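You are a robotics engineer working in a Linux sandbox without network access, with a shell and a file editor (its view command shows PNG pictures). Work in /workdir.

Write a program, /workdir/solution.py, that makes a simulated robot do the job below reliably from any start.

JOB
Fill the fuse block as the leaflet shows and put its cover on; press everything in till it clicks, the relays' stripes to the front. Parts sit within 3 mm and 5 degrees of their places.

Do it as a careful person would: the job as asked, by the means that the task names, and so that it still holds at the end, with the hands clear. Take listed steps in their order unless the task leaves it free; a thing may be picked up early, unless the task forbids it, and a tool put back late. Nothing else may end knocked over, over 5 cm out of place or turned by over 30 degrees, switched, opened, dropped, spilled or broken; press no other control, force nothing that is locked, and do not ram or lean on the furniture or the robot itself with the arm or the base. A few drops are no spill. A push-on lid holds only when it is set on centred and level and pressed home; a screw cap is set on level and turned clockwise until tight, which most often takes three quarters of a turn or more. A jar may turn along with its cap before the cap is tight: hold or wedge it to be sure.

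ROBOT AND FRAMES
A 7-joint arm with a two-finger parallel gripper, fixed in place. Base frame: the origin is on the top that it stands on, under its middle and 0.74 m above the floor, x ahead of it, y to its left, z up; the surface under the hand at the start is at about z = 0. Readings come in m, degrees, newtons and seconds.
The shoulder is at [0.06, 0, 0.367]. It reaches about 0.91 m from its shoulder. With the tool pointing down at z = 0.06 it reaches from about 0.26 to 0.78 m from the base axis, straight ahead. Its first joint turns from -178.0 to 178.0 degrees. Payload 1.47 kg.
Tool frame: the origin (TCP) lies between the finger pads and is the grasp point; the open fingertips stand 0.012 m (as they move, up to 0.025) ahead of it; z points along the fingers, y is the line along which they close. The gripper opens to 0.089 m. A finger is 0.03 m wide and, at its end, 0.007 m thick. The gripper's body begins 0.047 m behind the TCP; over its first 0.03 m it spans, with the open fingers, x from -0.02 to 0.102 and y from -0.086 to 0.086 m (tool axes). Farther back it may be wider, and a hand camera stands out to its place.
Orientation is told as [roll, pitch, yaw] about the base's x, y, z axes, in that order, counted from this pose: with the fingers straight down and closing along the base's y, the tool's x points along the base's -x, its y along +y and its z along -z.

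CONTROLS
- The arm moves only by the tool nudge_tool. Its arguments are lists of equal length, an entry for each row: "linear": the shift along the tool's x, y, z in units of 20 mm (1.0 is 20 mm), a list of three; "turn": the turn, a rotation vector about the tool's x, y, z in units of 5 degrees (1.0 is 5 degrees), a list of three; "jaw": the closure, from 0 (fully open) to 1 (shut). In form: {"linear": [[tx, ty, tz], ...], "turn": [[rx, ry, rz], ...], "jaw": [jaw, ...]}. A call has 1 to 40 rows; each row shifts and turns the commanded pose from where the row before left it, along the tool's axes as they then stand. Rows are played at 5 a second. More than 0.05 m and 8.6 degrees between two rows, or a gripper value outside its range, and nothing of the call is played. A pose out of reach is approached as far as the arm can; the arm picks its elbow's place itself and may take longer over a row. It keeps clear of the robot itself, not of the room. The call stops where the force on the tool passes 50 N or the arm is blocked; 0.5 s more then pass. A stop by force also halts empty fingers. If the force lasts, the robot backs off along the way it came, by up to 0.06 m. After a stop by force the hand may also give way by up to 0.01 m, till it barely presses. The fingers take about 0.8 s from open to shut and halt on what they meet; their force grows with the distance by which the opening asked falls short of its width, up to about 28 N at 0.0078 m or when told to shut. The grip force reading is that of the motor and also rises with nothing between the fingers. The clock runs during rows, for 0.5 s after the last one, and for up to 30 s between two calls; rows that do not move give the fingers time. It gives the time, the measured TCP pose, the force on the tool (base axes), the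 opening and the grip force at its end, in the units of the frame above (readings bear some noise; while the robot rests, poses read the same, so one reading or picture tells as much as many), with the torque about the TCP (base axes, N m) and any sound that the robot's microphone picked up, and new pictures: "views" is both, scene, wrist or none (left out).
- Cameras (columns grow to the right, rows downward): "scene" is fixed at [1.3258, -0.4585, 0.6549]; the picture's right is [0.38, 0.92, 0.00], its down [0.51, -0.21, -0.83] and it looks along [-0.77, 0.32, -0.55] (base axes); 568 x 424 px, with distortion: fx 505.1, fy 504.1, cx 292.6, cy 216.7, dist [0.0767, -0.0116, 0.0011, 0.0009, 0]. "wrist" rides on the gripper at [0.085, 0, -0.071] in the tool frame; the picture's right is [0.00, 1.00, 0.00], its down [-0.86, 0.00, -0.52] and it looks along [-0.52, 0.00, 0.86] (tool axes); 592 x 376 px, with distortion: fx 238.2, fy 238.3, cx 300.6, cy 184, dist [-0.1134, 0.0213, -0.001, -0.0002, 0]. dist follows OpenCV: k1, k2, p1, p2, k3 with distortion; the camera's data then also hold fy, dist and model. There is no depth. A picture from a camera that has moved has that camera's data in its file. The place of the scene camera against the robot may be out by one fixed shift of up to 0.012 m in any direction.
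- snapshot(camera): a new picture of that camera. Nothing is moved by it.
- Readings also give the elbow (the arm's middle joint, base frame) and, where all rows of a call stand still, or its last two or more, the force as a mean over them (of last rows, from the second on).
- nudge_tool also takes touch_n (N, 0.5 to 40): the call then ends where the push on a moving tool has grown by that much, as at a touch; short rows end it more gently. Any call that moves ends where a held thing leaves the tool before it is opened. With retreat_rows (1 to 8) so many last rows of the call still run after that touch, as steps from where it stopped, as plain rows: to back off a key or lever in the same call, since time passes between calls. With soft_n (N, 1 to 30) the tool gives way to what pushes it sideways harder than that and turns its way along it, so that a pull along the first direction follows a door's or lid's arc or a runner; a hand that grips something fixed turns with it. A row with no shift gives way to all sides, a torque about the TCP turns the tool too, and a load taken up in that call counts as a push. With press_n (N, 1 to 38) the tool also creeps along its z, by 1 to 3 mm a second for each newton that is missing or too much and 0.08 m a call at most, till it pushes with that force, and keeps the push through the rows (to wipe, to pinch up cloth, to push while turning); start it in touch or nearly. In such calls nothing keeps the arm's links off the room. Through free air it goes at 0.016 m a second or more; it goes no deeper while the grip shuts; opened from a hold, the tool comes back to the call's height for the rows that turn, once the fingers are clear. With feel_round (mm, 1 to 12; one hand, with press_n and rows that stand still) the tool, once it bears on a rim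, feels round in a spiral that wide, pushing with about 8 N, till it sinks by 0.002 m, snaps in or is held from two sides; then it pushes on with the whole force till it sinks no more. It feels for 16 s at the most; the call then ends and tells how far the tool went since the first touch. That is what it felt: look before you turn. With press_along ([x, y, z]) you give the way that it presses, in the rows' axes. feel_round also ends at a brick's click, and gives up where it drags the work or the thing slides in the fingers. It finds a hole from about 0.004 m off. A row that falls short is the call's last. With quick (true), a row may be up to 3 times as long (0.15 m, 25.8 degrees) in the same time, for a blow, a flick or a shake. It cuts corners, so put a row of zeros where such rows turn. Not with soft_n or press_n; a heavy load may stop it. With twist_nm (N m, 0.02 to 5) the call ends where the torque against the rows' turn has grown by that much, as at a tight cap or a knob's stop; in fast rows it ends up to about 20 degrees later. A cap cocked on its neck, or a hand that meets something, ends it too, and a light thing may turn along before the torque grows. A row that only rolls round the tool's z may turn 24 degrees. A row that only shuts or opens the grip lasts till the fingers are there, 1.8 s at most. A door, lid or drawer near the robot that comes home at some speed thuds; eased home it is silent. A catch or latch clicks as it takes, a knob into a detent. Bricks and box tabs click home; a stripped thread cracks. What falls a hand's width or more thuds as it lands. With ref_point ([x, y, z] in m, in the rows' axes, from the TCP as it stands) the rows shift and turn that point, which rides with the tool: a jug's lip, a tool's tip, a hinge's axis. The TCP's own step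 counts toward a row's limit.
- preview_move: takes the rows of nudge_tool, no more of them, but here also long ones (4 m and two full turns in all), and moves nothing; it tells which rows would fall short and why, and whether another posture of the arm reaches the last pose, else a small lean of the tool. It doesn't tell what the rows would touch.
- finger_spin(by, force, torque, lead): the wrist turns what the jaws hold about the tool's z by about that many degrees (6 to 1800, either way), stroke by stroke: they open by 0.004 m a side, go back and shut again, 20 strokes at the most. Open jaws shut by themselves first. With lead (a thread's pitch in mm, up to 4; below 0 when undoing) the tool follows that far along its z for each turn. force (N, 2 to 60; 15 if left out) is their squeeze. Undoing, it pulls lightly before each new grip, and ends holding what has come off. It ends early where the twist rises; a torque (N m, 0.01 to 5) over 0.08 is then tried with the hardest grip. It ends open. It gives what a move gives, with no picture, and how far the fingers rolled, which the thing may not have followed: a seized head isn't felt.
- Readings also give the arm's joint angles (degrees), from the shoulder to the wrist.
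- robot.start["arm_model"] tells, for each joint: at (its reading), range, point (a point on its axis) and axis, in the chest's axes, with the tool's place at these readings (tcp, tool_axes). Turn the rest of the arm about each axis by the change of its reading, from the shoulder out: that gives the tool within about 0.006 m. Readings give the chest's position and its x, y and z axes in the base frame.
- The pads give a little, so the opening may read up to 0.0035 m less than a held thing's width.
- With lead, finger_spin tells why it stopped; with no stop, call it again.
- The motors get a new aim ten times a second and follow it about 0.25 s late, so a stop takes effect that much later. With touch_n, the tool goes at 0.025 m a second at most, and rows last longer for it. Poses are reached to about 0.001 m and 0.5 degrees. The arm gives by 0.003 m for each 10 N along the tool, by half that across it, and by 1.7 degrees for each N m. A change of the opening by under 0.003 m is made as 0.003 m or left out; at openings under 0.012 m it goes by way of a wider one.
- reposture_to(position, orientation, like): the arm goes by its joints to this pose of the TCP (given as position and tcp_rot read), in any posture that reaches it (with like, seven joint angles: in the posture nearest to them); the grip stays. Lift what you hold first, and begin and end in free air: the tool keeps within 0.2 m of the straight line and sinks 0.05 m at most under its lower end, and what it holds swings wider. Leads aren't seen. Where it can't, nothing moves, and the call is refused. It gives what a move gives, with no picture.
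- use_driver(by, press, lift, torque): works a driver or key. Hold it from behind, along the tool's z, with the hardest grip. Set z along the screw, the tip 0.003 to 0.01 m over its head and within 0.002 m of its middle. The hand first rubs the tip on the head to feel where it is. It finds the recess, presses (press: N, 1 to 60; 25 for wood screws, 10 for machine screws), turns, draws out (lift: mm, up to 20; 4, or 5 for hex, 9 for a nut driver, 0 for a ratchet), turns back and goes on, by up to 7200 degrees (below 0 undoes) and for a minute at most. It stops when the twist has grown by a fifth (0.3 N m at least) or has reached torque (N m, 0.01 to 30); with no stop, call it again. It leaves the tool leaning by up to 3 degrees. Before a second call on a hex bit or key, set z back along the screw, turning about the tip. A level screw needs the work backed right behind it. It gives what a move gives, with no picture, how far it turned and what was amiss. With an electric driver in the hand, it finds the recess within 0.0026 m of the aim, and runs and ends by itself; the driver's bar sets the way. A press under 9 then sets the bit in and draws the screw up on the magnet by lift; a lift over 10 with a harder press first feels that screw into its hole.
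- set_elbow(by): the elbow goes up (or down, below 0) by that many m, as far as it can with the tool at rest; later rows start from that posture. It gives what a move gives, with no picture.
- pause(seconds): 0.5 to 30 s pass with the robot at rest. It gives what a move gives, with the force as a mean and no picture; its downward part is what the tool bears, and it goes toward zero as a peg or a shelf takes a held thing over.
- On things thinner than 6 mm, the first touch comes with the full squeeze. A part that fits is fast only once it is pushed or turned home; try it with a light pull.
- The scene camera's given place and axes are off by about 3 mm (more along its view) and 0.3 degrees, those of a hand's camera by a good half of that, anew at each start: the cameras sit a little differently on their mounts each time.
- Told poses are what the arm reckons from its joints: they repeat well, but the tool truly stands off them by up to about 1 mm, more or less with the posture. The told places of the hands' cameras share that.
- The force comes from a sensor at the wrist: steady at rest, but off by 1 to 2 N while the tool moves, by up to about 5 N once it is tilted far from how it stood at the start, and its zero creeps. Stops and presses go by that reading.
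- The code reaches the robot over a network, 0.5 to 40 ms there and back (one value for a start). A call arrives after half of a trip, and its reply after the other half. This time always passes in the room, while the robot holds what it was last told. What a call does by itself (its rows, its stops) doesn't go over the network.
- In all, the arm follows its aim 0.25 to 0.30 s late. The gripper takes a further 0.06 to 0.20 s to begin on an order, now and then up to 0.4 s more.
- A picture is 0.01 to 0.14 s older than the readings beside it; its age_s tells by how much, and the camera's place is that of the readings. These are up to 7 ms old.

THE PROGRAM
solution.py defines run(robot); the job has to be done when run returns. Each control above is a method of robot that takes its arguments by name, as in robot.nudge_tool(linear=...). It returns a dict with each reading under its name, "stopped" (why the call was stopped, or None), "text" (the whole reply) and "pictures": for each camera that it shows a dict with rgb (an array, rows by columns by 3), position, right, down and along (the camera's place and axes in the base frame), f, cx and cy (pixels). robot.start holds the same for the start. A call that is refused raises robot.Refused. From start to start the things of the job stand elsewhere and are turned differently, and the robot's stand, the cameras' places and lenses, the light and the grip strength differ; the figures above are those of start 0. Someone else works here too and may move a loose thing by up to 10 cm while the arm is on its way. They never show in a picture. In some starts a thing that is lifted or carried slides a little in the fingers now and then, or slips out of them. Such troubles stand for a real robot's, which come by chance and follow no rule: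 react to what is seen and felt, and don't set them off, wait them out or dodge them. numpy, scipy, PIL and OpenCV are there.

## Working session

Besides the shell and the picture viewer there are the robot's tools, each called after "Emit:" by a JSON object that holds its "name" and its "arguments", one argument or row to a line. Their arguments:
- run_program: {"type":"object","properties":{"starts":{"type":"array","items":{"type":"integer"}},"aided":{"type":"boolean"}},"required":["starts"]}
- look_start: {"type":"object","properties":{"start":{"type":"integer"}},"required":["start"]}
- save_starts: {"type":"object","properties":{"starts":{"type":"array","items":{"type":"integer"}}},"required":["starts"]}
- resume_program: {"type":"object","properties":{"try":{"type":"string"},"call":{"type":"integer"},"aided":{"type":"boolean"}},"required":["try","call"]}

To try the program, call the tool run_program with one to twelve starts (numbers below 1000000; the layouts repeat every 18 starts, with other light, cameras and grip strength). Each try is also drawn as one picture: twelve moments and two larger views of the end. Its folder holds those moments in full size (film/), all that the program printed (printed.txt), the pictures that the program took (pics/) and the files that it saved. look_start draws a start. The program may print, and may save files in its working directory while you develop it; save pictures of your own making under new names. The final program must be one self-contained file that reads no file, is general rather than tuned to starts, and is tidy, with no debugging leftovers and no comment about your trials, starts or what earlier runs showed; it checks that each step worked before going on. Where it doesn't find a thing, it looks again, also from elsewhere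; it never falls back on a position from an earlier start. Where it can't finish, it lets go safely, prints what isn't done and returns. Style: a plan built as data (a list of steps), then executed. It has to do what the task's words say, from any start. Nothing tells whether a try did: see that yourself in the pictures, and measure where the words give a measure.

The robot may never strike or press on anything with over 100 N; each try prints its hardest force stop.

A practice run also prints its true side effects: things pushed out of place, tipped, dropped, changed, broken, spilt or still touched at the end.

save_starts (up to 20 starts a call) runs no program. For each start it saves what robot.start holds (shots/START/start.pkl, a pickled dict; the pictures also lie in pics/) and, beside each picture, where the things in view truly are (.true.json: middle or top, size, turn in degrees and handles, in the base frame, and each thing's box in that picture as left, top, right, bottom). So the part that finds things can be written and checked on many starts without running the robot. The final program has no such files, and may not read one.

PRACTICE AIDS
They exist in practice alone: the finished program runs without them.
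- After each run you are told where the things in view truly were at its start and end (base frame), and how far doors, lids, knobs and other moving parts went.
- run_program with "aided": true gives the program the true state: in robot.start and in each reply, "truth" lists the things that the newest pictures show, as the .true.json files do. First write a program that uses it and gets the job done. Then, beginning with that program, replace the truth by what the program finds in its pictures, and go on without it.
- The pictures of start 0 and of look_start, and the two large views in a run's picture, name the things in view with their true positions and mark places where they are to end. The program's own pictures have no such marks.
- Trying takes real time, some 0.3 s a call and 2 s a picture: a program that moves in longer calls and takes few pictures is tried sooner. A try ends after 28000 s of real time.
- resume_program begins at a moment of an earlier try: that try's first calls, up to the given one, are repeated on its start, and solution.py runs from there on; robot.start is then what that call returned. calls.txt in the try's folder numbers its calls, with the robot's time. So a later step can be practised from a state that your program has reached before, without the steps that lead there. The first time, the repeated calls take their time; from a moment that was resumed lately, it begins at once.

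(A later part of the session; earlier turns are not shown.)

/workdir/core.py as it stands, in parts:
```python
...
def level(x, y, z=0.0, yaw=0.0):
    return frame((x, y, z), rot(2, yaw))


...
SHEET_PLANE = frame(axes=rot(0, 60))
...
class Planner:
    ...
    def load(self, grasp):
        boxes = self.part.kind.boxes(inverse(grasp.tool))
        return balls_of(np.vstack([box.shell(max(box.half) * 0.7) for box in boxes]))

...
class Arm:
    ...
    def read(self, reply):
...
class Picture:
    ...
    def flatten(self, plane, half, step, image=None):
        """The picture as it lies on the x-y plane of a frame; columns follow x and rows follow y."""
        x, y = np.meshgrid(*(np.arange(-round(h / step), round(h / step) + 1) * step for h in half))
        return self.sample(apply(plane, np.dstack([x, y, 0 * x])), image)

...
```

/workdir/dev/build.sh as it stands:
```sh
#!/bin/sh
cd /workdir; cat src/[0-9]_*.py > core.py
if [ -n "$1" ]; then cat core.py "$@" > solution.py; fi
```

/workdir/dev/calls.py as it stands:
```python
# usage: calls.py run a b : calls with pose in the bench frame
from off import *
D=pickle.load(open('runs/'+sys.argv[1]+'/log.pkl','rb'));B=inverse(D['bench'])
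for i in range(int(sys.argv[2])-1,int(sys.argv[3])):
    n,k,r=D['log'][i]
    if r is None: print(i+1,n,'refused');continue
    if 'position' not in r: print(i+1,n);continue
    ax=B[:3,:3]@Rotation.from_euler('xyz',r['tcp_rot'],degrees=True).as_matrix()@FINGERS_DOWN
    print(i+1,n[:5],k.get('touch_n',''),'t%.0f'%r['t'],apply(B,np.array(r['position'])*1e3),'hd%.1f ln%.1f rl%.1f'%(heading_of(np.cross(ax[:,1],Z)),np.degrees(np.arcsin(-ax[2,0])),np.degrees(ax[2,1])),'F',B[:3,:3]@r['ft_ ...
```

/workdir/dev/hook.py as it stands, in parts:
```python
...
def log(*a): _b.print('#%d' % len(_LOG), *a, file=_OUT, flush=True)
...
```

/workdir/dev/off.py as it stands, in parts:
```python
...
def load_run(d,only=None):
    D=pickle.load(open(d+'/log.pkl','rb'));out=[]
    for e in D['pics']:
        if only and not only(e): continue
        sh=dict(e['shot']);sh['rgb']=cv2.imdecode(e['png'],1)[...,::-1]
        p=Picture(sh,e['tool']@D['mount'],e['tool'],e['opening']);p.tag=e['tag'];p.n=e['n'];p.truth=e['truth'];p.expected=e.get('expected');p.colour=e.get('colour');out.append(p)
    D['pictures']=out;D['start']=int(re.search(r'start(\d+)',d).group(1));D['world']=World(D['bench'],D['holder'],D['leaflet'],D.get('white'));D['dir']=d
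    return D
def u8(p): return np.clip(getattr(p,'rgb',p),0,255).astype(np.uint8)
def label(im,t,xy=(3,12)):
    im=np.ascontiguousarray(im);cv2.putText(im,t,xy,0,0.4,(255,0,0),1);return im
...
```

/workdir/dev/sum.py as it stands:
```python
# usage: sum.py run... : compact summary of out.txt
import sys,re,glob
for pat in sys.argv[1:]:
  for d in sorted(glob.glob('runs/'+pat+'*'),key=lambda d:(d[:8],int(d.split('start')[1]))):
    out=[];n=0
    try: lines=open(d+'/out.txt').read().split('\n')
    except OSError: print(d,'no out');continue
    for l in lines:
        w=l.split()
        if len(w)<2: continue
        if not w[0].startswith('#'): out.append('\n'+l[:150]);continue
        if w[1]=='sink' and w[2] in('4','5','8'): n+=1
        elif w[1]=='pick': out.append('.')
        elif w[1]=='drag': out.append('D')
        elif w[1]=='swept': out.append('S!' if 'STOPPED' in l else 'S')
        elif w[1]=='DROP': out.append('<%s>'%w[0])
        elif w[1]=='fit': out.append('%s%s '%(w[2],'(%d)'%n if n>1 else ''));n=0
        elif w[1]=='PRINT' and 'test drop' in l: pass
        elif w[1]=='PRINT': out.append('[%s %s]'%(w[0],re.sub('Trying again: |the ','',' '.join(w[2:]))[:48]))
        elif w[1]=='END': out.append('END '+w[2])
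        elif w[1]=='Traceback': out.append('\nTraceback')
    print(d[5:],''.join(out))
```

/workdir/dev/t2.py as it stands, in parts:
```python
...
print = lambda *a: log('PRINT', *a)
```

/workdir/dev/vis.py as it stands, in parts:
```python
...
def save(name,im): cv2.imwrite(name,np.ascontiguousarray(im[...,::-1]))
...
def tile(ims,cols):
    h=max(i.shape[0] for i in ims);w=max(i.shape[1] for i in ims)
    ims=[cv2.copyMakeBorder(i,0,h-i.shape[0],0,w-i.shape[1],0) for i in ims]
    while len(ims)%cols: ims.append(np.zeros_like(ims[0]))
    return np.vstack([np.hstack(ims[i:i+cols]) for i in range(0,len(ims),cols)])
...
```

Emit:
{"name": "run_program", "arguments": {
  "starts": [40,41,42,43,44,45,46,47,48,49,50,51],
  "aided": false
}}

```text
start 40: the program ran to its end; ended at 918 s after 560 calls; force stops 2, the hardest at 50 N; side effects: none; picture: runs/021_start40/film.png
truly, at the start (base frame, m): blade fuse middle [0.392, -0.425, 0.004], turned 19.0 degrees; blade fuse middle [0.23, -0.591, 0.004], turned -46.0 degrees; blade fuse middle [0.256, -0.314, 0.004], turned 10.0 degrees; blade fuse middle [0.13, -0.492, 0.004], turned -69.0 degrees; blade fuse middle [0.041, -0.407, 0.004], turned 121.0 degrees; blade fuse middle [-0.086, -0.296, 0.004], turned 65.0 degrees; blade fuse middle [0.008, -0.238, 0.004], turned -87.0 degrees; blade fuse middle [0.257, -0.136, 0.004], turned 127.0 degrees; plug-in relay middle [0.225, -0.693, 0.014], turned -77.0 degrees; plug-in relay middle [0.436, -0.518, 0.025], turned -45.0 degrees; plug-in relay middle [0.393, -0.562, 0.025], turned -45.0 degrees; fuse cover middle [0.466, -0.686, 0.03], turned -117.0 degrees; leaflet middle [0.494, -0.273, 0.133], turned -45.0 degrees
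truly, at the end (base frame, m): blade fuse middle [0.201, -0.422, 0.032], turned 135.0 degrees; blade fuse middle [0.23, -0.45, 0.033], turned 135.0 degrees; blade fuse middle [0.258, -0.478, 0.032], turned 135.0 degrees; blade fuse middle [0.286, -0.506, 0.033], turned 135.0 degrees; blade fuse middle [0.176, -0.447, 0.033], turned 135.0 degrees; blade fuse middle [0.204, -0.475, 0.033], turned 135.0 degrees; blade fuse middle [0.232, -0.504, 0.033], turned 135.0 degrees; blade fuse middle [0.261, -0.532, 0.032], turned 135.0 degrees; plug-in relay middle [0.235, -0.396, 0.035], turned -45.0 degrees; plug-in relay middle [0.273, -0.434, 0.035], turned -45.0 degrees; plug-in relay middle [0.311, -0.472, 0.035], turned -45.0 degrees; fuse cover middle [0.248, -0.46, 0.05], turned -45.0 degrees; leaflet middle [0.494, -0.273, 0.133], turned -45.0 degrees

start 41: the program ran to its end; ended at 1057 s after 640 calls; force stops 0; side effects: none; picture: runs/021_start41/film.png
truly, at the start (base frame, m): blade fuse middle [0.231, -0.191, 0.004], turned -103.0 degrees; blade fuse middle [0.4, -0.239, 0.004], turned 16.0 degrees; blade fuse middle [0.381, -0.118, 0.008], turned -172.0 degrees; blade fuse middle [0.46, 0.014, 0.004], turned 158.0 degrees; blade fuse middle [0.189, 0.114, 0.004], turned 119.0 degrees; blade fuse middle [0.517, 0.032, 0.004], turned 76.0 degrees; blade fuse middle [0.396, 0.009, 0.004], turned 81.0 degrees; blade fuse middle [0.599, 0.013, 0.004], turned 3.0 degrees; plug-in relay middle [0.594, -0.195, 0.014], turned 37.0 degrees; plug-in relay middle [0.675, -0.008, 0.025], turned 0.0 degrees; plug-in relay middle [0.675, -0.07, 0.025], turned 0.0 degrees; fuse cover middle [0.829, -0.12, 0.03], turned 158.0 degrees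; leaflet middle [0.493, 0.194, 0.133], turned -6.0 degrees
truly, at the end (base frame, m): blade fuse middle [0.56, -0.142, 0.033], turned 180.0 degrees; blade fuse middle [0.48, -0.106, 0.033], turned -180.0 degrees; blade fuse middle [0.48, -0.142, 0.032], turned 180.0 degrees; blade fuse middle [0.52, -0.142, 0.032], turned 180.0 degrees; blade fuse middle [0.44, -0.142, 0.032], turned 180.0 degrees; blade fuse middle [0.52, -0.106, 0.033], turned 180.0 degrees; blade fuse middle [0.56, -0.106, 0.033], turned 180.0 degrees; blade fuse middle [0.44, -0.106, 0.033], turned 180.0 degrees; plug-in relay middle [0.446, -0.064, 0.035], turned 0.0 degrees; plug-in relay middle [0.5, -0.064, 0.035], turned 0.0 degrees; plug-in relay middle [0.554, -0.064, 0.035], turned 0.0 degrees; fuse cover middle [0.5, -0.1, 0.05], turned 180.0 degrees; leaflet middle [0.493, 0.194, 0.133], turned -6.0 degrees

start 42: the program ran to its end; ended at 1070 s after 628 calls; force stops 1, the hardest at 50 N; side effects: none; picture: runs/021_start42/film.png
truly, at the start (base frame, m): blade fuse middle [0.542, -0.139, 0.004], turned 149.0 degrees; blade fuse middle [0.718, -0.23, 0.004], turned -11.0 degrees; blade fuse middle [0.386, -0.403, 0.004], turned -101.0 degrees; blade fuse middle [0.656, -0.359, 0.004], turned 43.0 degrees; blade fuse middle [0.476, -0.177, 0.004], turned -113.0 degrees; blade fuse middle [0.46, -0.282, 0.006], turned 156.0 degrees; blade fuse middle [0.328, -0.389, 0.004], turned 87.0 degrees; blade fuse middle [0.476, -0.343, 0.004], turned 67.0 degrees; plug-in relay middle [0.192, -0.101, 0.014], turned -90.0 degrees; plug-in relay middle [0.207, -0.389, 0.014], turned 70.0 degrees; plug-in relay middle [0.175, -0.28, 0.025], turned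 180.0 degrees; fuse cover middle [-0.012, -0.261, 0.03], turned 47.0 degrees
truly, at the end (base frame, m): blade fuse middle [0.29, -0.208, 0.033], turned 180.0 degrees; blade fuse middle [0.37, -0.244, 0.033], turned 0.0 degrees; blade fuse middle [0.37, -0.208, 0.033], turned 0.0 degrees; blade fuse middle [0.33, -0.208, 0.032], turned 180.0 degrees; blade fuse middle [0.41, -0.208, 0.032], turned 0.0 degrees; blade fuse middle [0.33, -0.244, 0.032], turned 0.0 degrees; blade fuse middle [0.29, -0.244, 0.033], turned 0.0 degrees; blade fuse middle [0.41, -0.244, 0.033], turned 0.0 degrees; plug-in relay middle [0.404, -0.286, 0.035], turned -180.0 degrees; plug-in relay middle [0.35, -0.286, 0.035], turned -180.0 degrees; plug-in relay middle [0.296, -0.286, 0.035], turned -180.0 degrees; fuse cover middle [0.35, -0.25, 0.05], turned -180.0 degrees

start 43: the program ran to its end; ended at 861 s after 540 calls; force stops 2, the hardest at 50 N; side effects: none; picture: runs/021_start43/film.png
truly, at the start (base frame, m): blade fuse middle [0.499, 0.017, 0.004], turned -114.0 degrees; blade fuse middle [0.325, -0.127, 0.004], turned 89.0 degrees; blade fuse middle [0.336, -0.34, 0.004], turned 71.0 degrees; blade fuse middle [0.461, -0.221, 0.004], turned -179.0 degrees; blade fuse middle [0.239, -0.296, 0.004], turned -27.0 degrees; blade fuse middle [0.536, -0.243, 0.004], turned -77.0 degrees; blade fuse middle [0.36, -0.244, 0.004], turned 85.0 degrees; blade fuse middle [0.155, -0.141, 0.004], turned -16.0 degrees; plug-in relay middle [0.625, -0.132, 0.025], turned 0.0 degrees; plug-in relay middle [0.625, -0.008, 0.025], turned 0.0 degrees; plug-in relay middle [0.625, -0.07, 0.025], turned 0.0 degrees; fuse cover middle [0.788, -0.232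, 0.03], turned 103.0 degrees; leaflet middle [0.412, 0.186, 0.133], turned 4.0 degrees
truly, at the end (base frame, m): blade fuse middle [0.39, -0.106, 0.033], turned 180.0 degrees; blade fuse middle [0.43, -0.106, 0.032], turned 0.0 degrees; blade fuse middle [0.47, -0.106, 0.033], turned 180.0 degrees; blade fuse middle [0.51, -0.106, 0.033], turned 180.0 degrees; blade fuse middle [0.39, -0.142, 0.032], turned 180.0 degrees; blade fuse middle [0.43, -0.142, 0.033], turned -180.0 degrees; blade fuse middle [0.47, -0.142, 0.033], turned -180.0 degrees; blade fuse middle [0.51, -0.142, 0.033], turned 180.0 degrees; plug-in relay middle [0.396, -0.064, 0.035], turned 0.0 degrees; plug-in relay middle [0.45, -0.064, 0.035], turned 0.0 degrees; plug-in relay middle [0.504, -0.064, 0.035], turned 0.0 degrees; fuse cover middle [0.45, -0.1, 0.05], turned -180.0 degrees

start 44: the program ran to its end; ended at 915 s after 566 calls; force stops 2, the hardest at 50 N; side effects: none; picture: runs/021_start44/film.png
truly, at the start (base frame, m): blade fuse middle [0.505, -0.316, 0.004], turned 84.0 degrees; blade fuse middle [0.573, -0.286, 0.004], turned -14.0 degrees; blade fuse middle [0.316, -0.307, 0.004], turned 28.0 degrees; blade fuse middle [0.271, 0.038, 0.004], turned 157.0 degrees; blade fuse middle [0.159, -0.125, 0.004], turned 143.0 degrees; blade fuse middle [0.443, -0.324, 0.004], turned -14.0 degrees; blade fuse middle [0.52, -0.038, 0.004], turned 87.0 degrees; blade fuse middle [0.434, -0.257, 0.004], turned -160.0 degrees; plug-in relay middle [0.675, -0.182, 0.025], turned 0.0 degrees; plug-in relay middle [0.675, -0.058, 0.025], turned 0.0 degrees; plug-in relay middle [0.675, -0.12, 0.025], turned 0.0 degrees; fuse cover middle [0.833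, -0.312, 0.03], turned -1.0 degrees; leaflet middle [0.638, 0.113, 0.133], turned -1.0 degrees
truly, at the end (base frame, m): blade fuse middle [0.56, -0.192, 0.032], turned 180.0 degrees; blade fuse middle [0.48, -0.156, 0.033], turned 180.0 degrees; blade fuse middle [0.48, -0.192, 0.032], turned 180.0 degrees; blade fuse middle [0.52, -0.192, 0.033], turned 180.0 degrees; blade fuse middle [0.44, -0.192, 0.032], turned 180.0 degrees; blade fuse middle [0.52, -0.156, 0.033], turned 180.0 degrees; blade fuse middle [0.56, -0.156, 0.032], turned -180.0 degrees; blade fuse middle [0.44, -0.156, 0.032], turned 180.0 degrees; plug-in relay middle [0.446, -0.114, 0.035], turned 0.0 degrees; plug-in relay middle [0.5, -0.114, 0.035], turned 0.0 degrees; plug-in relay middle [0.554, -0.114, 0.036], turned 0.0 degrees; fuse cover middle [0.5, -0.15, 0.05], turned 0.0 degrees

start 45: the program ran to its end; ended at 925 s after 550 calls; force stops 0; side effects: none; picture: runs/021_start45/film.png
truly, at the start (base frame, m): blade fuse middle [0.555, 0.19, 0.004], turned -30.0 degrees; blade fuse middle [0.314, 0.057, 0.004], turned 152.0 degrees; blade fuse middle [0.176, -0.151, 0.004], turned 33.0 degrees; blade fuse middle [0.326, -0.111, 0.004], turned 11.0 degrees; blade fuse middle [0.367, 0.178, 0.004], turned -22.0 degrees; blade fuse middle [0.382, -0.09, 0.004], turned 56.0 degrees; blade fuse middle [0.273, 0.195, 0.004], turned -59.0 degrees; blade fuse middle [0.473, -0.08, 0.004], turned 76.0 degrees; plug-in relay middle [0.551, -0.088, 0.014], turned 174.0 degrees; plug-in relay middle [0.625, 0.142, 0.025], turned 0.0 degrees; plug-in relay middle [0.625, 0.08, 0.025], turned 0.0 degrees; fuse cover middle [0.82, 0.139, 0.03], turned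 32.0 degrees
truly, at the end (base frame, m): blade fuse middle [0.51, 0.008, 0.032], turned 180.0 degrees; blade fuse middle [0.43, 0.044, 0.032], turned 180.0 degrees; blade fuse middle [0.43, 0.008, 0.033], turned -180.0 degrees; blade fuse middle [0.51, 0.044, 0.033], turned 180.0 degrees; blade fuse middle [0.39, 0.008, 0.033], turned 180.0 degrees; blade fuse middle [0.47, 0.044, 0.032], turned -180.0 degrees; blade fuse middle [0.47, 0.008, 0.032], turned -180.0 degrees; blade fuse middle [0.39, 0.044, 0.033], turned 180.0 degrees; plug-in relay middle [0.396, 0.086, 0.036], turned 0.0 degrees; plug-in relay middle [0.45, 0.086, 0.035], turned 0.0 degrees; plug-in relay middle [0.504, 0.086, 0.035], turned 0.0 degrees; fuse cover middle [0.45, 0.05, 0.05], turned -180.0 degrees; leaflet middle [0.486, 0.345, 0.133], turned 0.0 degrees

start 46: the program ran to its end; ended at 1068 s after 641 calls; force stops 1, the hardest at 50 N; side effects: none; picture: runs/021_start46/film.png
truly, at the start (base frame, m): blade fuse middle [0.447, -0.071, 0.004], turned -77.0 degrees; blade fuse middle [0.402, 0.335, 0.004], turned 72.0 degrees; blade fuse middle [0.399, 0.193, 0.004], turned 50.0 degrees; blade fuse middle [0.682, 0.266, 0.004], turned 98.0 degrees; blade fuse middle [0.49, 0.004, 0.004], turned 149.0 degrees; blade fuse middle [0.609, 0.042, 0.004], turned -54.0 degrees; blade fuse middle [0.481, 0.333, 0.004], turned -150.0 degrees; blade fuse middle [0.277, 0.068, 0.004], turned -110.0 degrees; plug-in relay middle [0.278, -0.03, 0.025], turned -135.0 degrees; plug-in relay middle [0.41, -0.147, 0.014], turned 24.0 degrees; plug-in relay middle [0.322, -0.074, 0.025], turned -135.0 degrees; fuse cover middle [0.206, -0.239, 0.03],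 turned 142.0 degrees; leaflet middle [0.678, -0.091, 0.133], turned -138.0 degrees
truly, at the end (base frame, m): blade fuse middle [0.462, 0.117, 0.033], turned 45.0 degrees; blade fuse middle [0.435, 0.089, 0.033], turned 45.0 degrees; blade fuse middle [0.406, 0.061, 0.032], turned 45.0 degrees; blade fuse middle [0.381, 0.087, 0.033], turned -135.0 degrees; blade fuse middle [0.437, 0.143, 0.033], turned 45.0 degrees; blade fuse middle [0.409, 0.115, 0.033], turned 45.0 degrees; blade fuse middle [0.378, 0.033, 0.033], turned 45.0 degrees; blade fuse middle [0.352, 0.058, 0.033], turned -135.0 degrees; plug-in relay middle [0.488, 0.084, 0.035], turned -135.0 degrees; plug-in relay middle [0.45, 0.045, 0.035], turned -135.0 degrees; plug-in relay middle [0.411, 0.007, 0.036], turned -135.0 degrees; fuse cover middle [0.424, 0.071, 0.05], turned -135.0 degrees

start 47: the program ran to its end; ended at 1088 s after 625 calls; force stops 0; side effects: none; picture: runs/021_start47/film.png
truly, at the start (base frame, m): blade fuse middle [0.282, 0.669, 0.004], turned 96.0 degrees; blade fuse middle [0.486, 0.594, 0.004], turned -52.0 degrees; blade fuse middle [0.128, 0.641, 0.004], turned -109.0 degrees; blade fuse middle [0.347, 0.356, 0.004], turned 140.0 degrees; blade fuse middle [0.167, 0.462, 0.004], turned 78.0 degrees; blade fuse middle [0.111, 0.348, 0.004], turned 4.0 degrees; blade fuse middle [0.131, 0.577, 0.004], turned -30.0 degrees; blade fuse middle [0.366, 0.418, 0.004], turned 72.0 degrees; plug-in relay middle [0.218, 0.175, 0.025], turned -90.0 degrees; plug-in relay middle [0.244, 0.096, 0.014], turned 87.0 degrees; plug-in relay middle [0.28, 0.175, 0.025], turned -90.0 degrees; fuse cover middle [0.239, -0.072, 0.03], turned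 74.0 degrees; leaflet middle [0.54, 0.33, 0.133], turned -95.0 degrees
truly, at the end (base frame, m): blade fuse middle [0.208, 0.29, 0.032], turned 90.0 degrees; blade fuse middle [0.244, 0.37, 0.032], turned 90.0 degrees; blade fuse middle [0.208, 0.37, 0.032], turned 90.0 degrees; blade fuse middle [0.244, 0.29, 0.032], turned 90.0 degrees; blade fuse middle [0.208, 0.41, 0.033], turned 90.0 degrees; blade fuse middle [0.244, 0.33, 0.033], turned 90.0 degrees; blade fuse middle [0.208, 0.33, 0.033], turned 90.0 degrees; blade fuse middle [0.244, 0.41, 0.032], turned 90.0 degrees; plug-in relay middle [0.286, 0.404, 0.035], turned -90.0 degrees; plug-in relay middle [0.286, 0.35, 0.035], turned -90.0 degrees; plug-in relay middle [0.286, 0.296, 0.035], turned -90.0 degrees; fuse cover middle [0.25, 0.35, 0.05], turned 90.0 degrees

start 48: the program ran to its end; ended at 998 s after 596 calls; force stops 1, the hardest at 50 N; side effects: none; picture: runs/021_start48/film.png
truly, at the start (base frame, m): blade fuse middle [0.412, -0.101, 0.004], turned -14.0 degrees; blade fuse middle [0.385, -0.479, 0.004], turned -6.0 degrees; blade fuse middle [0.107, -0.383, 0.004], turned -149.0 degrees; blade fuse middle [0.364, -0.414, 0.004], turned -138.0 degrees; blade fuse middle [0.228, -0.326, 0.007], turned -1.0 degrees; blade fuse middle [0.356, -0.541, 0.004], turned -169.0 degrees; blade fuse middle [0.405, -0.341, 0.004], turned 62.0 degrees; blade fuse middle [0.037, -0.255, 0.004], turned -27.0 degrees; plug-in relay middle [0.094, -0.574, 0.014], turned -57.0 degrees; plug-in relay middle [0.342, -0.625, 0.025], turned -90.0 degrees; plug-in relay middle [0.28, -0.625, 0.025], turned -90.0 degrees; fuse cover middle [0.149, -0.776, 0.03],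 turned -175.0 degrees
truly, at the end (base frame, m): blade fuse middle [0.208, -0.51, 0.033], turned 90.0 degrees; blade fuse middle [0.244, -0.431, 0.032], turned 90.0 degrees; blade fuse middle [0.208, -0.43, 0.033], turned 90.0 degrees; blade fuse middle [0.244, -0.51, 0.032], turned 90.0 degrees; blade fuse middle [0.208, -0.391, 0.033], turned 90.0 degrees; blade fuse middle [0.244, -0.47, 0.032], turned 90.0 degrees; blade fuse middle [0.208, -0.47, 0.033], turned 90.0 degrees; blade fuse middle [0.244, -0.39, 0.033], turned 90.0 degrees; plug-in relay middle [0.286, -0.396, 0.035], turned -90.0 degrees; plug-in relay middle [0.286, -0.45, 0.036], turned -90.0 degrees; plug-in relay middle [0.286, -0.504, 0.035], turned -90.0 degrees; fuse cover middle [0.25, -0.45, 0.05], turned 90.0 degrees

start 49: the program ran to its end; ended at 1135 s after 711 calls; force stops 2, the hardest at 50 N; side effects: none; picture: runs/021_start49/film.png
truly, at the start (base frame, m): blade fuse middle [0.499, -0.221, 0.004], turned -140.0 degrees; blade fuse middle [0.458, -0.312, 0.004], turned 102.0 degrees; blade fuse middle [0.533, 0.032, 0.004], turned 148.0 degrees; blade fuse middle [0.382, -0.293, 0.004], turned -179.0 degrees; blade fuse middle [0.222, -0.07, 0.004], turned -10.0 degrees; blade fuse middle [0.576, -0.263, 0.004], turned -141.0 degrees; blade fuse middle [0.657, 0.046, 0.004], turned -170.0 degrees; blade fuse middle [0.355, 0.138, 0.004], turned 145.0 degrees; plug-in relay middle [0.664, -0.213, 0.014], turned -31.0 degrees; plug-in relay middle [0.792, 0.037, 0.014], turned 96.0 degrees; plug-in relay middle [0.725, -0.07, 0.025], turned 0.0 degrees; fuse cover middle [0.904, -0.079, 0.03], turned -178.0 degrees
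truly, at the end (base frame, m): blade fuse middle [0.49, -0.106, 0.033], turned -180.0 degrees; blade fuse middle [0.53, -0.106, 0.032], turned 180.0 degrees; blade fuse middle [0.53, -0.142, 0.033], turned 180.0 degrees; blade fuse middle [0.57, -0.142, 0.033], turned 180.0 degrees; blade fuse middle [0.49, -0.142, 0.033], turned -180.0 degrees; blade fuse middle [0.57, -0.106, 0.032], turned 180.0 degrees; blade fuse middle [0.61, -0.106, 0.033], turned -180.0 degrees; blade fuse middle [0.61, -0.142, 0.032], turned -180.0 degrees; plug-in relay middle [0.496, -0.064, 0.036], turned 0.0 degrees; plug-in relay middle [0.55, -0.064, 0.035], turned 0.0 degrees; plug-in relay middle [0.604, -0.064, 0.035], turned 0.0 degrees; fuse cover middle [0.55, -0.1, 0.05], turned 180.0 degrees

start 50: the program ran to its end; ended at 1009 s after 599 calls; force stops 2, the hardest at 50 N; side effects: none; picture: runs/021_start50/film.png
truly, at the start (base frame, m): blade fuse middle [0.499, 0.339, 0.004], turned 106.0 degrees; blade fuse middle [0.532, -0.042, 0.004], turned 168.0 degrees; blade fuse middle [0.577, 0.071, 0.004], turned -9.0 degrees; blade fuse middle [0.63, 0.023, 0.004], turned 47.0 degrees; blade fuse middle [0.369, 0.192, 0.004], turned -2.0 degrees; blade fuse middle [0.599, 0.332, 0.004], turned -134.0 degrees; blade fuse middle [0.694, 0.242, 0.004], turned -22.0 degrees; blade fuse middle [0.675, 0.092, 0.004], turned -113.0 degrees; plug-in relay middle [0.278, -0.03, 0.025], turned -135.0 degrees; plug-in relay middle [0.453, -0.123, 0.014], turned -57.0 degrees; plug-in relay middle [0.322, -0.074, 0.025], turned -135.0 degrees; fuse cover middle [0.17, -0.163, 0.03], turned -172.0 degrees; leaflet middle [0.633, -0.162, 0.133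], turned -135.0 degrees
truly, at the end (base frame, m): blade fuse middle [0.352, 0.058, 0.034], turned -135.0 degrees; blade fuse middle [0.434, 0.089, 0.032], turned 45.0 degrees; blade fuse middle [0.406, 0.061, 0.033], turned 45.0 degrees; blade fuse middle [0.378, 0.033, 0.033], turned 45.0 degrees; blade fuse middle [0.437, 0.143, 0.033], turned 45.0 degrees; blade fuse middle [0.409, 0.115, 0.033], turned 45.0 degrees; blade fuse middle [0.381, 0.086, 0.032], turned -135.0 degrees; blade fuse middle [0.463, 0.118, 0.033], turned 45.0 degrees; plug-in relay middle [0.488, 0.084, 0.035], turned -135.0 degrees; plug-in relay middle [0.45, 0.045, 0.035], turned -135.0 degrees; plug-in relay middle [0.412, 0.007, 0.035], turned -135.0 degrees; fuse cover middle [0.424, 0.071, 0.05], turned 45.0 degrees

start 51: the program ran to its end; ended at 1075 s after 635 calls; force stops 0; side effects: none; picture: runs/021_start51/film.png
truly, at the start (base frame, m): blade fuse middle [0.328, -0.266, 0.004], turned -35.0 degrees; blade fuse middle [0.25, -0.253, 0.004], turned -136.0 degrees; blade fuse middle [-0.071, -0.265, 0.004], turned -108.0 degrees; blade fuse middle [0.056, -0.375, 0.004], turned 104.0 degrees; blade fuse middle [0.269, -0.202, 0.004], turned 145.0 degrees; blade fuse middle [0.153, -0.324, 0.005], turned -76.0 degrees; blade fuse middle [0.219, -0.104, 0.004], turned -51.0 degrees; blade fuse middle [0.05, -0.464, 0.004], turned -71.0 degrees; plug-in relay middle [0.205, -0.54, 0.014], turned 146.0 degrees; plug-in relay middle [0.436, -0.447, 0.025], turned -45.0 degrees; plug-in relay middle [0.393, -0.491, 0.025], turned -45.0 degrees; fuse cover middle [0.489, -0.651, 0.03], turned -69.0 degrees; leaflet middle [0.515, -0.25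, 0.133], turned -47.0 degrees
truly, at the end (base frame, m): blade fuse middle [0.201, -0.351, 0.032], turned 135.0 degrees; blade fuse middle [0.229, -0.379, 0.033], turned 135.0 degrees; blade fuse middle [0.204, -0.405, 0.033], turned 135.0 degrees; blade fuse middle [0.286, -0.436, 0.032], turned 135.0 degrees; blade fuse middle [0.176, -0.376, 0.033], turned 135.0 degrees; blade fuse middle [0.258, -0.408, 0.033], turned 135.0 degrees; blade fuse middle [0.232, -0.433, 0.032], turned 135.0 degrees; blade fuse middle [0.261, -0.461, 0.032], turned 135.0 degrees; plug-in relay middle [0.235, -0.325, 0.035], turned -45.0 degrees; plug-in relay middle [0.273, -0.363, 0.036], turned -45.0 degrees; plug-in relay middle [0.311, -0.401, 0.035], turned -45.0 degrees; fuse cover middle [0.248, -0.389, 0.05], turned -45.0 degrees
```

```bash
cd /workdir; python dev/sum.py 021 | cut -c1-400; cat > dev/clk.py <<'E'
import sys,glob,pickle,re
for d in sorted(glob.glob('runs/%s_*'%sys.argv[1])):
    L=pickle.load(open(d+'/log.pkl','rb'))['log'];T=open(d+'/out.txt').read()
    ends=[(int(m[1]),m[2]) for m in re.finditer(r'#(\d+) fit (\w+) DONE',T)];a=0;o=[]
    for n,k in ends:
        h=[str(e[2].get('heard')) for e in L[a:n] if e[2] and e[2].get('heard')]
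        f=[e[2]['ft_force'][2] for e in L[a:n] if e[2] and 'ft_force' in e[2]]
        s=''.join('*'*(x.count('snap')+x.count('click')) or '?' for x in h)
        o.append('%s%s%.0f'%(k[:2],s or '!NONE!',max(f)));a=n
    print(d[5:],' '.join(o))
E
python dev/clk.py 021; grep -B3 "F8 DONE" runs/021_start50/out.txt | cut -c1-250
```

```text
021_start40 ..R1 .R2 .R3 [#150 green fuse is no longer where it was.]..F1 ..F2 ..F3 .F4 .F5 .F6 .F7 ..F8 .block END 918.0
021_start41 ..R1 .R2 .R3 ..F1 .F2 ..F3 [#296 orange fuse is no longer where it was.]..F4 [#374 arm found no way.]..F5(2) ..F6 ..F7 ..F8 .block END 1057.3
021_start42 ...R1 ...R2 .R3 ..F1 ..F2 ..F3 .F4 ..F5 .F6(4) ..F7 .F8 .block END 1069.6
021_start43 .R1 .R2 .R3 ..F1 ..F2 [#236 yellow fuse is no longer where it was.].F3 ..F4 .F5 .F6 .F7 D.F8 [#498 clear cover slipped out of fingers.].block END 861.3
021_start44 .R1 .R2 .R3 ..F1 .F2 .F3 [#267 orange fuse is no longer where it was.]..F4 D.F5 .F6 ..F7 ..F8 D.block END 915.2
021_start45 [#30 grey relay is no longer where it was.]..R1 .R2 .R3 .F1 ..F2 .F3 .F4 ..F5 .F6 ..F7 ..F8 .block END 925.0
021_start46 .R1 ...R2 [#139 black relay slipped out of fingers.].R3 .F1(8) .F2 ..F3 .F4(2) ..F5 .F6(4) [#498 orange fuse is no longer where it was.]..F7 ..F8 .block END 1068.1
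021_start47 .R1 ...R2 .R3 ..F1(2) D..F2 ..F3(2) ..F4(2) ..F5 ..F6(2) .F7 ..F8(2) .block END 1087.8
021_start48 ..R1 .R2 .R3 .F1 ..F2 ..F3 ..F4 D..F5 .F6 ..F7 .F8(5) .block END 998.1
021_start49 ..R1 ...R2 .R3 ..F1 .F2 ..F3(15) ..F4 .F5(2) ..F6 .F7 ..F8(3) D[#673 clear cover slipped out of fingers.].block END 1135.3
021_start50 .R1 ..R2(2) .R3 ..F1 ..F2 ..F3 ..F4 ..F5 .F6 ..F7 ..F8(2) D.block END 1009.3
021_start51 ..R1(3) .R2 .R3 ..F1 ..F2(3) DD[#296 hand met something on its way down.]..F3 ..F4 ..F5 .F6 ..F7 .F8 .block END 1075.1
021_start40 R1*24 R2*22 R3*28 F1*34 F2*19 F3*29 F4*23 F5*20 F6*21 F7*25 F8*26 bl*25
021_start41 R1*23 R2*30 R3*27 F1*18 F2*21 F3*18 F4*26 F5*26 F6*29 F7*22 F8*23 bl*27
021_start42 R1*23 R2*26 R3*16 F1*23 F2*22 F3*30 F4*24 F5*27 F6*19 F7*25 F8*31 bl*30
021_start43 R1*25 R2*29 R3*21 F1*20 F2*30 F3*24 F4*19 F5*27 F6*21 F7*24 F8*26 bl*27
021_start44 R1*28 R2*30 R3*14 F1*24 F2*29 F3*22 F4*29 F5*27 F6*28 F7*19 F8*24 bl*20
021_start45 R1*18 R2*21 R3*20 F1*24 F2*30 F3*23 F4*20 F5*24 F6*20 F7*26 F8*30 bl*20
021_start46 R1*26 R2*27 R3*18 F1*21 F2*21 F3*29 F4*18 F5*19 F6*18 F7*21 F8*25 bl*25
021_start47 R1*22 R2*19 R3*22 F1*29 F2*27 F3*22 F4*26 F5*25 F6*23 F7*18 F8*25 bl*17
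021_start48 R1*28 R2*15 R3*22 F1*20 F2*26 F3*24 F4*27 F5*21 F6*24 F7*25 F8*24 bl*20
021_start49 R1*15 R2*30 R3*29 F1*25 F2*32 F3*26 F4*24 F5*24 F6*25 F7*23 F8*30 bl*19
021_start50 R1*27 R2*16 R3*31 F1*21 F2*26 F3*24 F4*18 F5*18 F6*24 F7*25 F8*17 bl*27
021_start51 R1*24 R2*14 R3*22 F1*31 F2*24 F3*16 F4*27 F5*24 F6*24 F7*22 F8*27 bl*28
#532 sink 14 4.2
#535 stands_in True
#546   press 54.0/1 54.0/6 53.9/11 53.6/15 53.0/17 50.2/15* 50.2/1
#547 fit F8 DONE t=919
```

```bash
cd /workdir; cat > dev/fin.py <<'E'
from off import *
ims=[]
for d in sorted(glob.glob('runs/%s_*'%sys.argv[1]),key=lambda d:int(d.split('start')[1])):
    n=pickle.load(open(d+'/log.pkl','rb'))['pics'][-1]['n'];D=load_run(d,lambda e:e['n']==n);p=D['pictures'][-1]
    im=np.nan_to_num(p.flatten(D['bench']@level(0,0,51),(105,75),0.7))[::-1];im=255*(im/max(im.max(),1))**0.8
    ims.append(label(u8(im),d[5:]))
vis.save('v/a.png',vis.tile(ims,4))
E
python dev/fin.py 021; cat dev/stops.py | head -20; python dev/stops.py 021 | cut -c1-200 | head -30; python dev/calls.py 021_start43 490 499 150;  python dev/calls.py 021_start49 666 674 150
```

```text
from off import *
for run in sys.argv[1:]:
    D=pickle.load(open('runs/'+run+'/log.pkl','rb'))
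    for i,(n,k,r) in enumerate(D['log']):
        if r and r.get('stopped') and 'as was asked' not in str(r['stopped']): print(run,i+1,n,k.get('touch_n'),str(r['stopped'])[:110])
490 repos  t792 [ 293.5 -108.   213.8] hd150.1 ln-23.0 rl0.1 F [1.2 0.5 0.1] w0.0  
491 nudge  t794 [ 293.5 -107.5  213. ] hd150.1 ln-23.1 rl0.1 F [1.2 0.3 0.2] w88.8  
492 snapshot
493 nudge  t795 [ 293.5 -107.5  213. ] hd150.1 ln-23.1 rl0.1 F [1.1 0.4 0.5] w27.2  
494 repos  t798 [ 337.7 -131.7  112.3] hd13.7 ln15.1 rl0.1 F [1.2 0.4 0.2] w27.2  
495 nudge 6 t801 [ 337.9 -131.8   73. ] hd13.7 ln15.1 rl0.1 F [0.5 0.1 0.6] w27.2  
496 snapshot
497 nudge  t803 [ 337.6 -131.8   71.6] hd13.7 ln15.0 rl0.1 F [0.8 0.1 0.6] w14.0  
498 nudge  t804 [ 338.  -131.3  111.3] hd13.7 ln15.0 rl0.1 F [0.8 0.5 0.4] w0.0 stopped in row 5: the held thing left the tool; the commanded pose is now the measured one 
499 nudge  t806 [ 338.1 -131.3  145.6] hd13.8 ln15.1 rl0.1 F [ 0.6  0.2 -0.1] w0.0  
666 nudge  t1075 [274.3  72.8 210.7] hd179.9 ln-23.1 rl0.0 F [0.9 0.4 0.4] w88.7  
667 snapshot
668 nudge  t1077 [274.3  72.8 210.7] hd179.9 ln-23.1 rl0.0 F [0.8 0.4 0.3] w54.7  
669 repos  t1078 [326.3  67.4 113.7] hd177.9 ln-29.9 rl0.0 F [0.7 0.4 1.8] w54.7  
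670 nudge 6 t1081 [326.2  67.7  73.4] hd177.9 ln-29.9 rl-0.1 F [0.2 0.6 0.4] w54.7  
671 snapshot
672 nudge  t1082 [326.1  67.5  73.3] hd178.0 ln-29.9 rl-0.1 F [ 0.6 -0.1  0.5] w42.2  
673 nudge  t1084 [325.6  67.5 111.9] hd177.9 ln-29.9 rl-0.1 F [0.6 0.4 0.3] w12.2 stopped in row 5: the held thing left the tool; the commanded pose is now the measured one 
674 nudge  t1085 [325.1  67.5 147. ] hd177.9 ln-30.0 rl-0.1 F [0.7 0.6 0.6] w0.0  Traceback (most recent call last):
  File "/workdir/dev/stops.py", line 3, in <module>
    D=pickle.load(open('runs/'+run+'/log.pkl','rb'))
                  ~~~~^^^^^^^^^^^^^^^^^^^^^^^^^^^^^
FileNotFoundError: [Errno 2] No such file or directory: 'runs/021/log.pkl'
```

View /workdir/v/a.png

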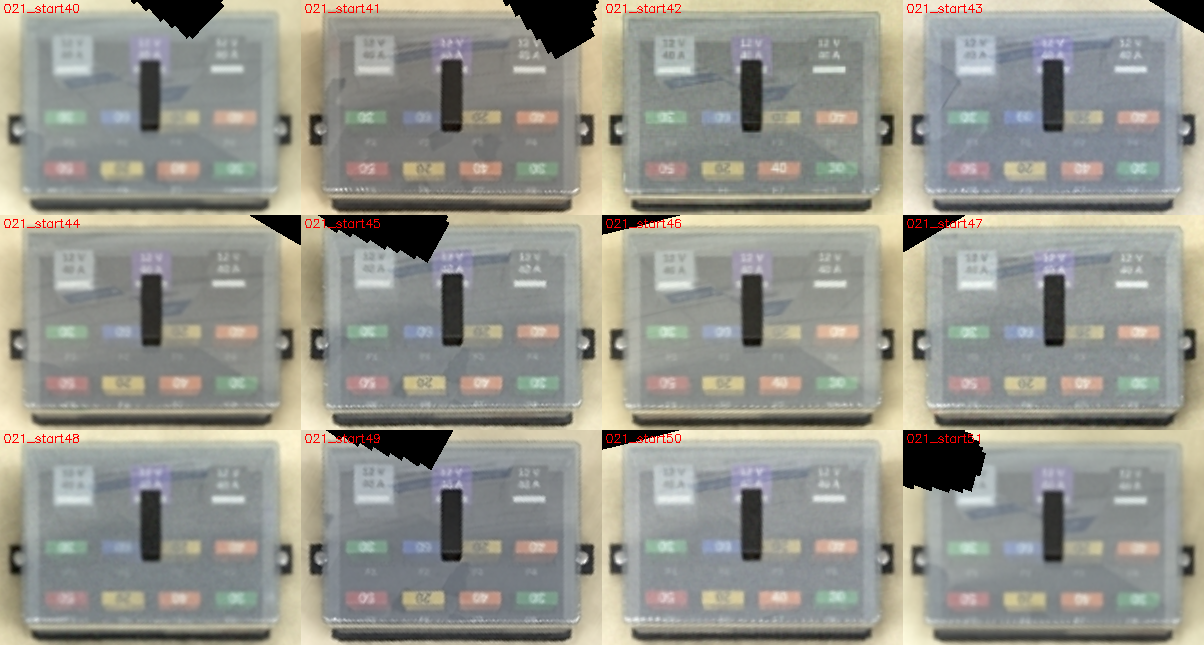

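```bash
cd /workdir; cat > dev/lf.py <<'E'
from off import *
acc=[]
for d in ('021_start41','021_start45','021_start42','021_start44','021_start48','021_start50'):
    D=load_run('runs/'+d,lambda e:e['n']<24)
    for p in D['pictures']:
        pl=D['leaflet']@SHEET_PLANE@level(0,150)
        im=p.flatten(pl,(215,155),0.33)[::-1];ok=np.isfinite(im[...,0]).mean();dist=np.linalg.norm(p.eye-pl[:3,3])
        acc.append((ok/dist,d,p.n,im))
acc.sort(key=lambda a:-a[0]);print([(a[1],a[2]) for a in acc[:4]])
cv2.imwrite('v/a.png',u8(np.nan_to_num(acc[0][3]))[...,::-1])
E
python dev/lf.py; python dev/stops.py $(cd runs; ls -d 021_*) | cut -c1-170 | head -30
```

```text
[('021_start41', 16), ('021_start45', 14), ('021_start44', 12), ('021_start48', 15)]
021_start40 138 nudge_tool None stopped in row 2: the force on the tool passed its limit at 50 N (the readings are from after the stop); the c
021_start40 207 nudge_tool None stopped in row 2: the force on the tool passed its limit at 50 N (the readings are from after the stop); the c
021_start42 586 nudge_tool None stopped in row 2: the force on the tool passed its limit at 50 N (the readings are from after the stop); the c
021_start43 51 nudge_tool None stopped in row 2: the force on the tool passed its limit at 50 N (the readings are from after the stop); the c
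021_start43 86 nudge_tool None stopped in row 2: the force on the tool passed its limit at 50 N (the readings are from after the stop); the c
021_start43 498 nudge_tool None stopped in row 5: the held thing left the tool; the commanded pose is now the measured one
021_start44 89 nudge_tool None stopped in row 2: the force on the tool passed its limit at 50 N (the readings are from after the stop); the c
021_start44 217 nudge_tool None stopped in row 2: the force on the tool passed its limit at 50 N (the readings are from after the stop); the c
021_start46 125 nudge_tool None stopped in row 2: the force on the tool passed its limit at 50 N (the readings are from after the stop); the c
021_start46 139 nudge_tool None stopped in row 6: the held thing left the tool; the commanded pose is now the measured one
021_start48 73 nudge_tool None stopped in row 2: the force on the tool passed its limit at 50 N (the readings are from after the stop); the c
021_start49 175 nudge_tool None stopped in row 2: the force on the tool passed its limit at 50 N (the readings are from after the stop); the c
021_start49 270 nudge_tool None stopped in row 2: the force on the tool passed its limit at 50 N (the readings are from after the stop); the c
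021_start49 673 nudge_tool None stopped in row 5: the held thing left the tool; the commanded pose is now the measured one
021_start50 53 nudge_tool None stopped in row 2: the force on the tool passed its limit at 50 N (the readings are from after the stop); the c
021_start50 250 nudge_tool None stopped in row 2: the force on the tool passed its limit at 50 N (the readings are from after the stop); the c
```

View /workdir/v/a.png

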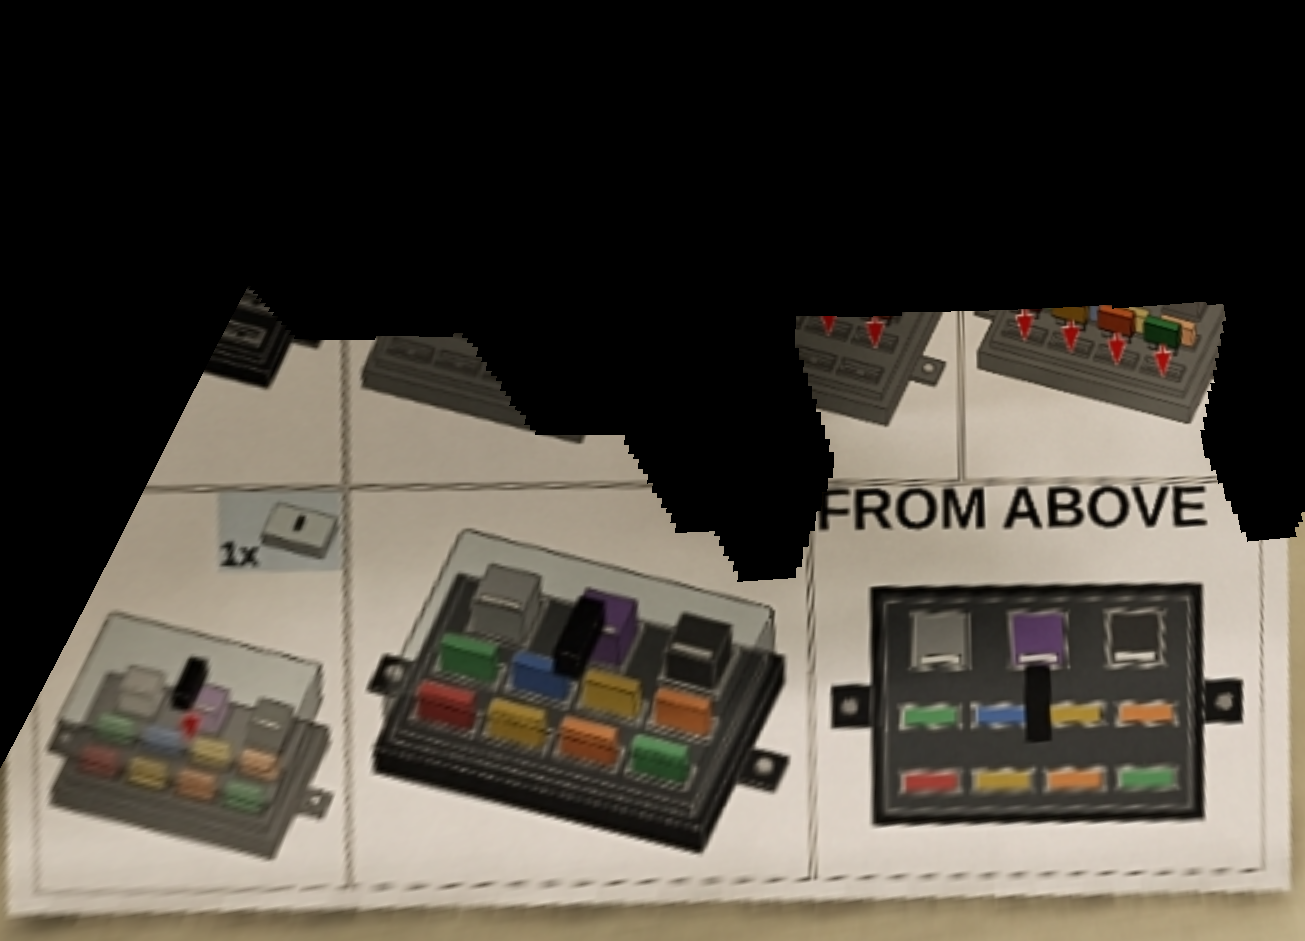

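```bash
cd /workdir; dev/build.sh; cp core.py good_021.py; python dev/calls.py 021_start40 136 139 130; cat > dev/lint.py <<'E'
import ast,re,collections
s=open('core.py').read();t=ast.parse(s)
c=collections.Counter(re.findall(r'\w+',s))
for n in ast.walk(t):
    names=[]
    if isinstance(n,(ast.FunctionDef,ast.ClassDef)): names=[n.name]
    if isinstance(n,ast.FunctionDef):
        used={m.id for m in ast.walk(n) if isinstance(m,ast.Name) and isinstance(m.ctx,ast.Load)}
        st={m.id for m in ast.walk(n) if isinstance(m,ast.Name) and isinstance(m.ctx,ast.Store)}|{a.arg for a in n.args.args}
        for x in st-used-{'_','self'}: print('unused local',n.name,x)
    if isinstance(n,ast.Name) and isinstance(n.ctx,ast.Store) and n.id.isupper(): names=[n.id]
    if isinstance(n,ast.Attribute) and isinstance(n.ctx,ast.Store): names=[n.attr]
    for x in names:
        if c[x]<2: print('unused',x)
import glob
for f in sorted(glob.glob('src/*.py')):
    for i,l in enumerate(open(f).read().split('\n')):
        if len(l)>120: print(f[4],i+1,l)
E
python dev/lint.py; grep -n "self.robot" core.py
```

```text
136 nudge  t218 [53.7 36.3 81.6] hd-75.1 ln0.6 rl0.9 F [-3.1  1.4 26.8] w0.0  
137 nudge  t219 [53.1 36.4 81.4] hd-75.1 ln0.9 rl1.1 F [-2.   0.1 28. ] w0.0  
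138 nudge  t220 [52.6 36.1 77.8] hd-75.1 ln0.9 rl1.1 F [0.3 0.3 0.4] w0.0 stopped in row 2: the force on the tool passed its limit at 50 N (the readings are from after the stop); the commanded pose is now snap
139 nudge  t221 [54.2 35.8 81.5] hd-75.1 ln0.9 rl1.2 F [-0.5 -0.1  0.3] w0.0  
unused run
3 104         steps = (route[-1] + way * min(share, 1) for share in (1, 40 / (np.abs(way).max() + 1), 12 / (np.abs(way).max() + 1)))
3 312         for length, heading in itertools.product((60, 100, 140) if part.kind is COVER else (15, 30, 45, 70), range(0, 360, 15)):
3 349                 cost = toll + (height - heights[0]) / 10 + abs(side) / 15 + abs(lean) / 100 - back / 60 - 0.2 * (twist % 180 > 0)
3 350                 choices.append((cost, start, heading_of(axes[:, 0]) + twist, lean, axes[:, 0] * (end - low[0] + back), stray))
3 396         route = join_trees([[start], [start, raised(start, ends[0][0])]], [[goal], [goal, raised(goal, ends[1][0])]], free)
4 43         self.rows(linear + [np.zeros(3)], [turn / count] * count + [np.zeros(3)], **({'touch_n': touch} if touch else {}))
5 60             self.slopes[sigma] = [np.where(self.hand[..., None], np.float32('nan'), np.gradient(smooth, axis=axis) / light)
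5 230     pairs = apply(SHEET_PLANE, [np.column_stack([border[:, :2] + by * border[:, 2:], np.zeros(len(border))]) for by in (4, -4)])
5 234         points = apply(bench, np.einsum('mij,snj->msni', rot(2, guesses[:, 2]), pairs) + (guesses * (1, 1, 0))[:, None, None])
5 235         steps = np.array([-np.diff(picture.sample(points, blue), axis=1)[:, 0] for picture, blue in zip(pictures, blues)])
5 236         return np.nansum(np.clip(steps / 0.2, -0.5, 1), axis=(0, 2)) / np.maximum(np.isfinite(steps).sum((0, 2)), len(border) * 0.7)
5 264     seen = np.array([colour_at(s.x + np.linspace(-8, 8, 9), s.y + np.linspace(-1, 1, 3) * s.kind.half[1] / 3) for s in SOCKETS])
6 17     ends = [(root - side, root - side + down), (root + side, root + side + down), (root - side + down, root + side + down)]
6 39     pixels = picture.project((points.reshape(-1, 3) @ axes.transpose(0, 2, 1) + places[:, None]).reshape(-1, *points.shape))
6 47         bounds = (np.array([-1, 1])[:, None, None, None, None] * (kind.half + 0.5) - points[first:]) / (sight[:, first:, None] + 1e-9)
6 62     shares = lookup(picture.shares[colour], picture.project(points @ poses[:, :3, :3].transpose(0, 2, 1) + poses[:, None, :3, 3]))
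6 196     masks = {colour: (hue_distance(hue, colour) < 26) & (saturation > 0.17) & (vivid > 0.13) for colour in ('green', 'blue', 'purple')}
6 205     masks['grey'] = (blueness > around + 0.4 * tint) & (blueness < 0.2) & (saturation < 0.2) & (value > 0.35 * tone) & ~block
6 206     picture.shares = {colour: np.where(picture.hand, np.float32('nan'), blur(masks[colour], 0.8)) for colour in (*HUES, 'grey')}
6 218         mask = cv2.morphologyEx(np.uint8(mask & free), cv2.MORPH_CLOSE, np.ones((5, 5) if colour == 'black' else (3, 3)))
6 284         known = next((part for part in world.parts if part.colour == seen.colour and apart(part.pose, seen.pose) < 20), None)
6 326         likely = area > 70 and sight[2] > 0.75 * np.linalg.norm(sight) and (on_block or np.ptp(points, axis=0).max() < 45)
6 347             for sigma, doubt in ((4.0, (4, 4, 6, 14, 14, 12)), (2.0, (2, 2, 3, 5, 5, 4)), (0.8, (1, 1, 1.5, 2, 2, 1.5))):
6 348                 merit, pose = climb(lambda poses: evidence(pictures, 'clear', poses, sigma=sigma), pose, doubt, count=140)
6 368         tilted, pose = max((refine(pictures, part.colour, moved(part.pose, Z * rise), (1.5, 1.5, 2, 10, 10, 4), rounds=9, count=140)
6 370         if tilted > merit + 2 and (pose[2, 3] > part.place[2] + 1.5 or np.linalg.norm(turn_between(part.pose, pose)) > 8):
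7 88             picture = self.view(self.on_bench(x, y, DECK_Z), 170, headings=first + turn + np.array([0, 25, -25]), slants=(0, 15))
7 169                 part = min(loose, default=None, key=lambda part: np.linalg.norm(part.place - near) + 300 / part.sightings ** 2)
829:        self.robot, self.opening, self.clicks = robot, FULL_OPENING, 0
847:            self.read(self.robot.nudge_tool(linear=(np.array(linear) / 20).tolist(), turn=(np.array(turn) / 5).tolist(),
849:        except self.robot.Refused as refusal:
886:            self.read(self.robot.reposture_to(position=(target[:3, 3] / 1000).tolist(), orientation=angles.tolist(),
888:        except self.robot.Refused:
901:        shot = self.robot.snapshot(camera='wrist')['pictures']['wrist']
1574:        self.robot, self.arm, self.world = robot, Arm(robot), World()
1626:        scene = self.robot.start['pictures']['scene']
```

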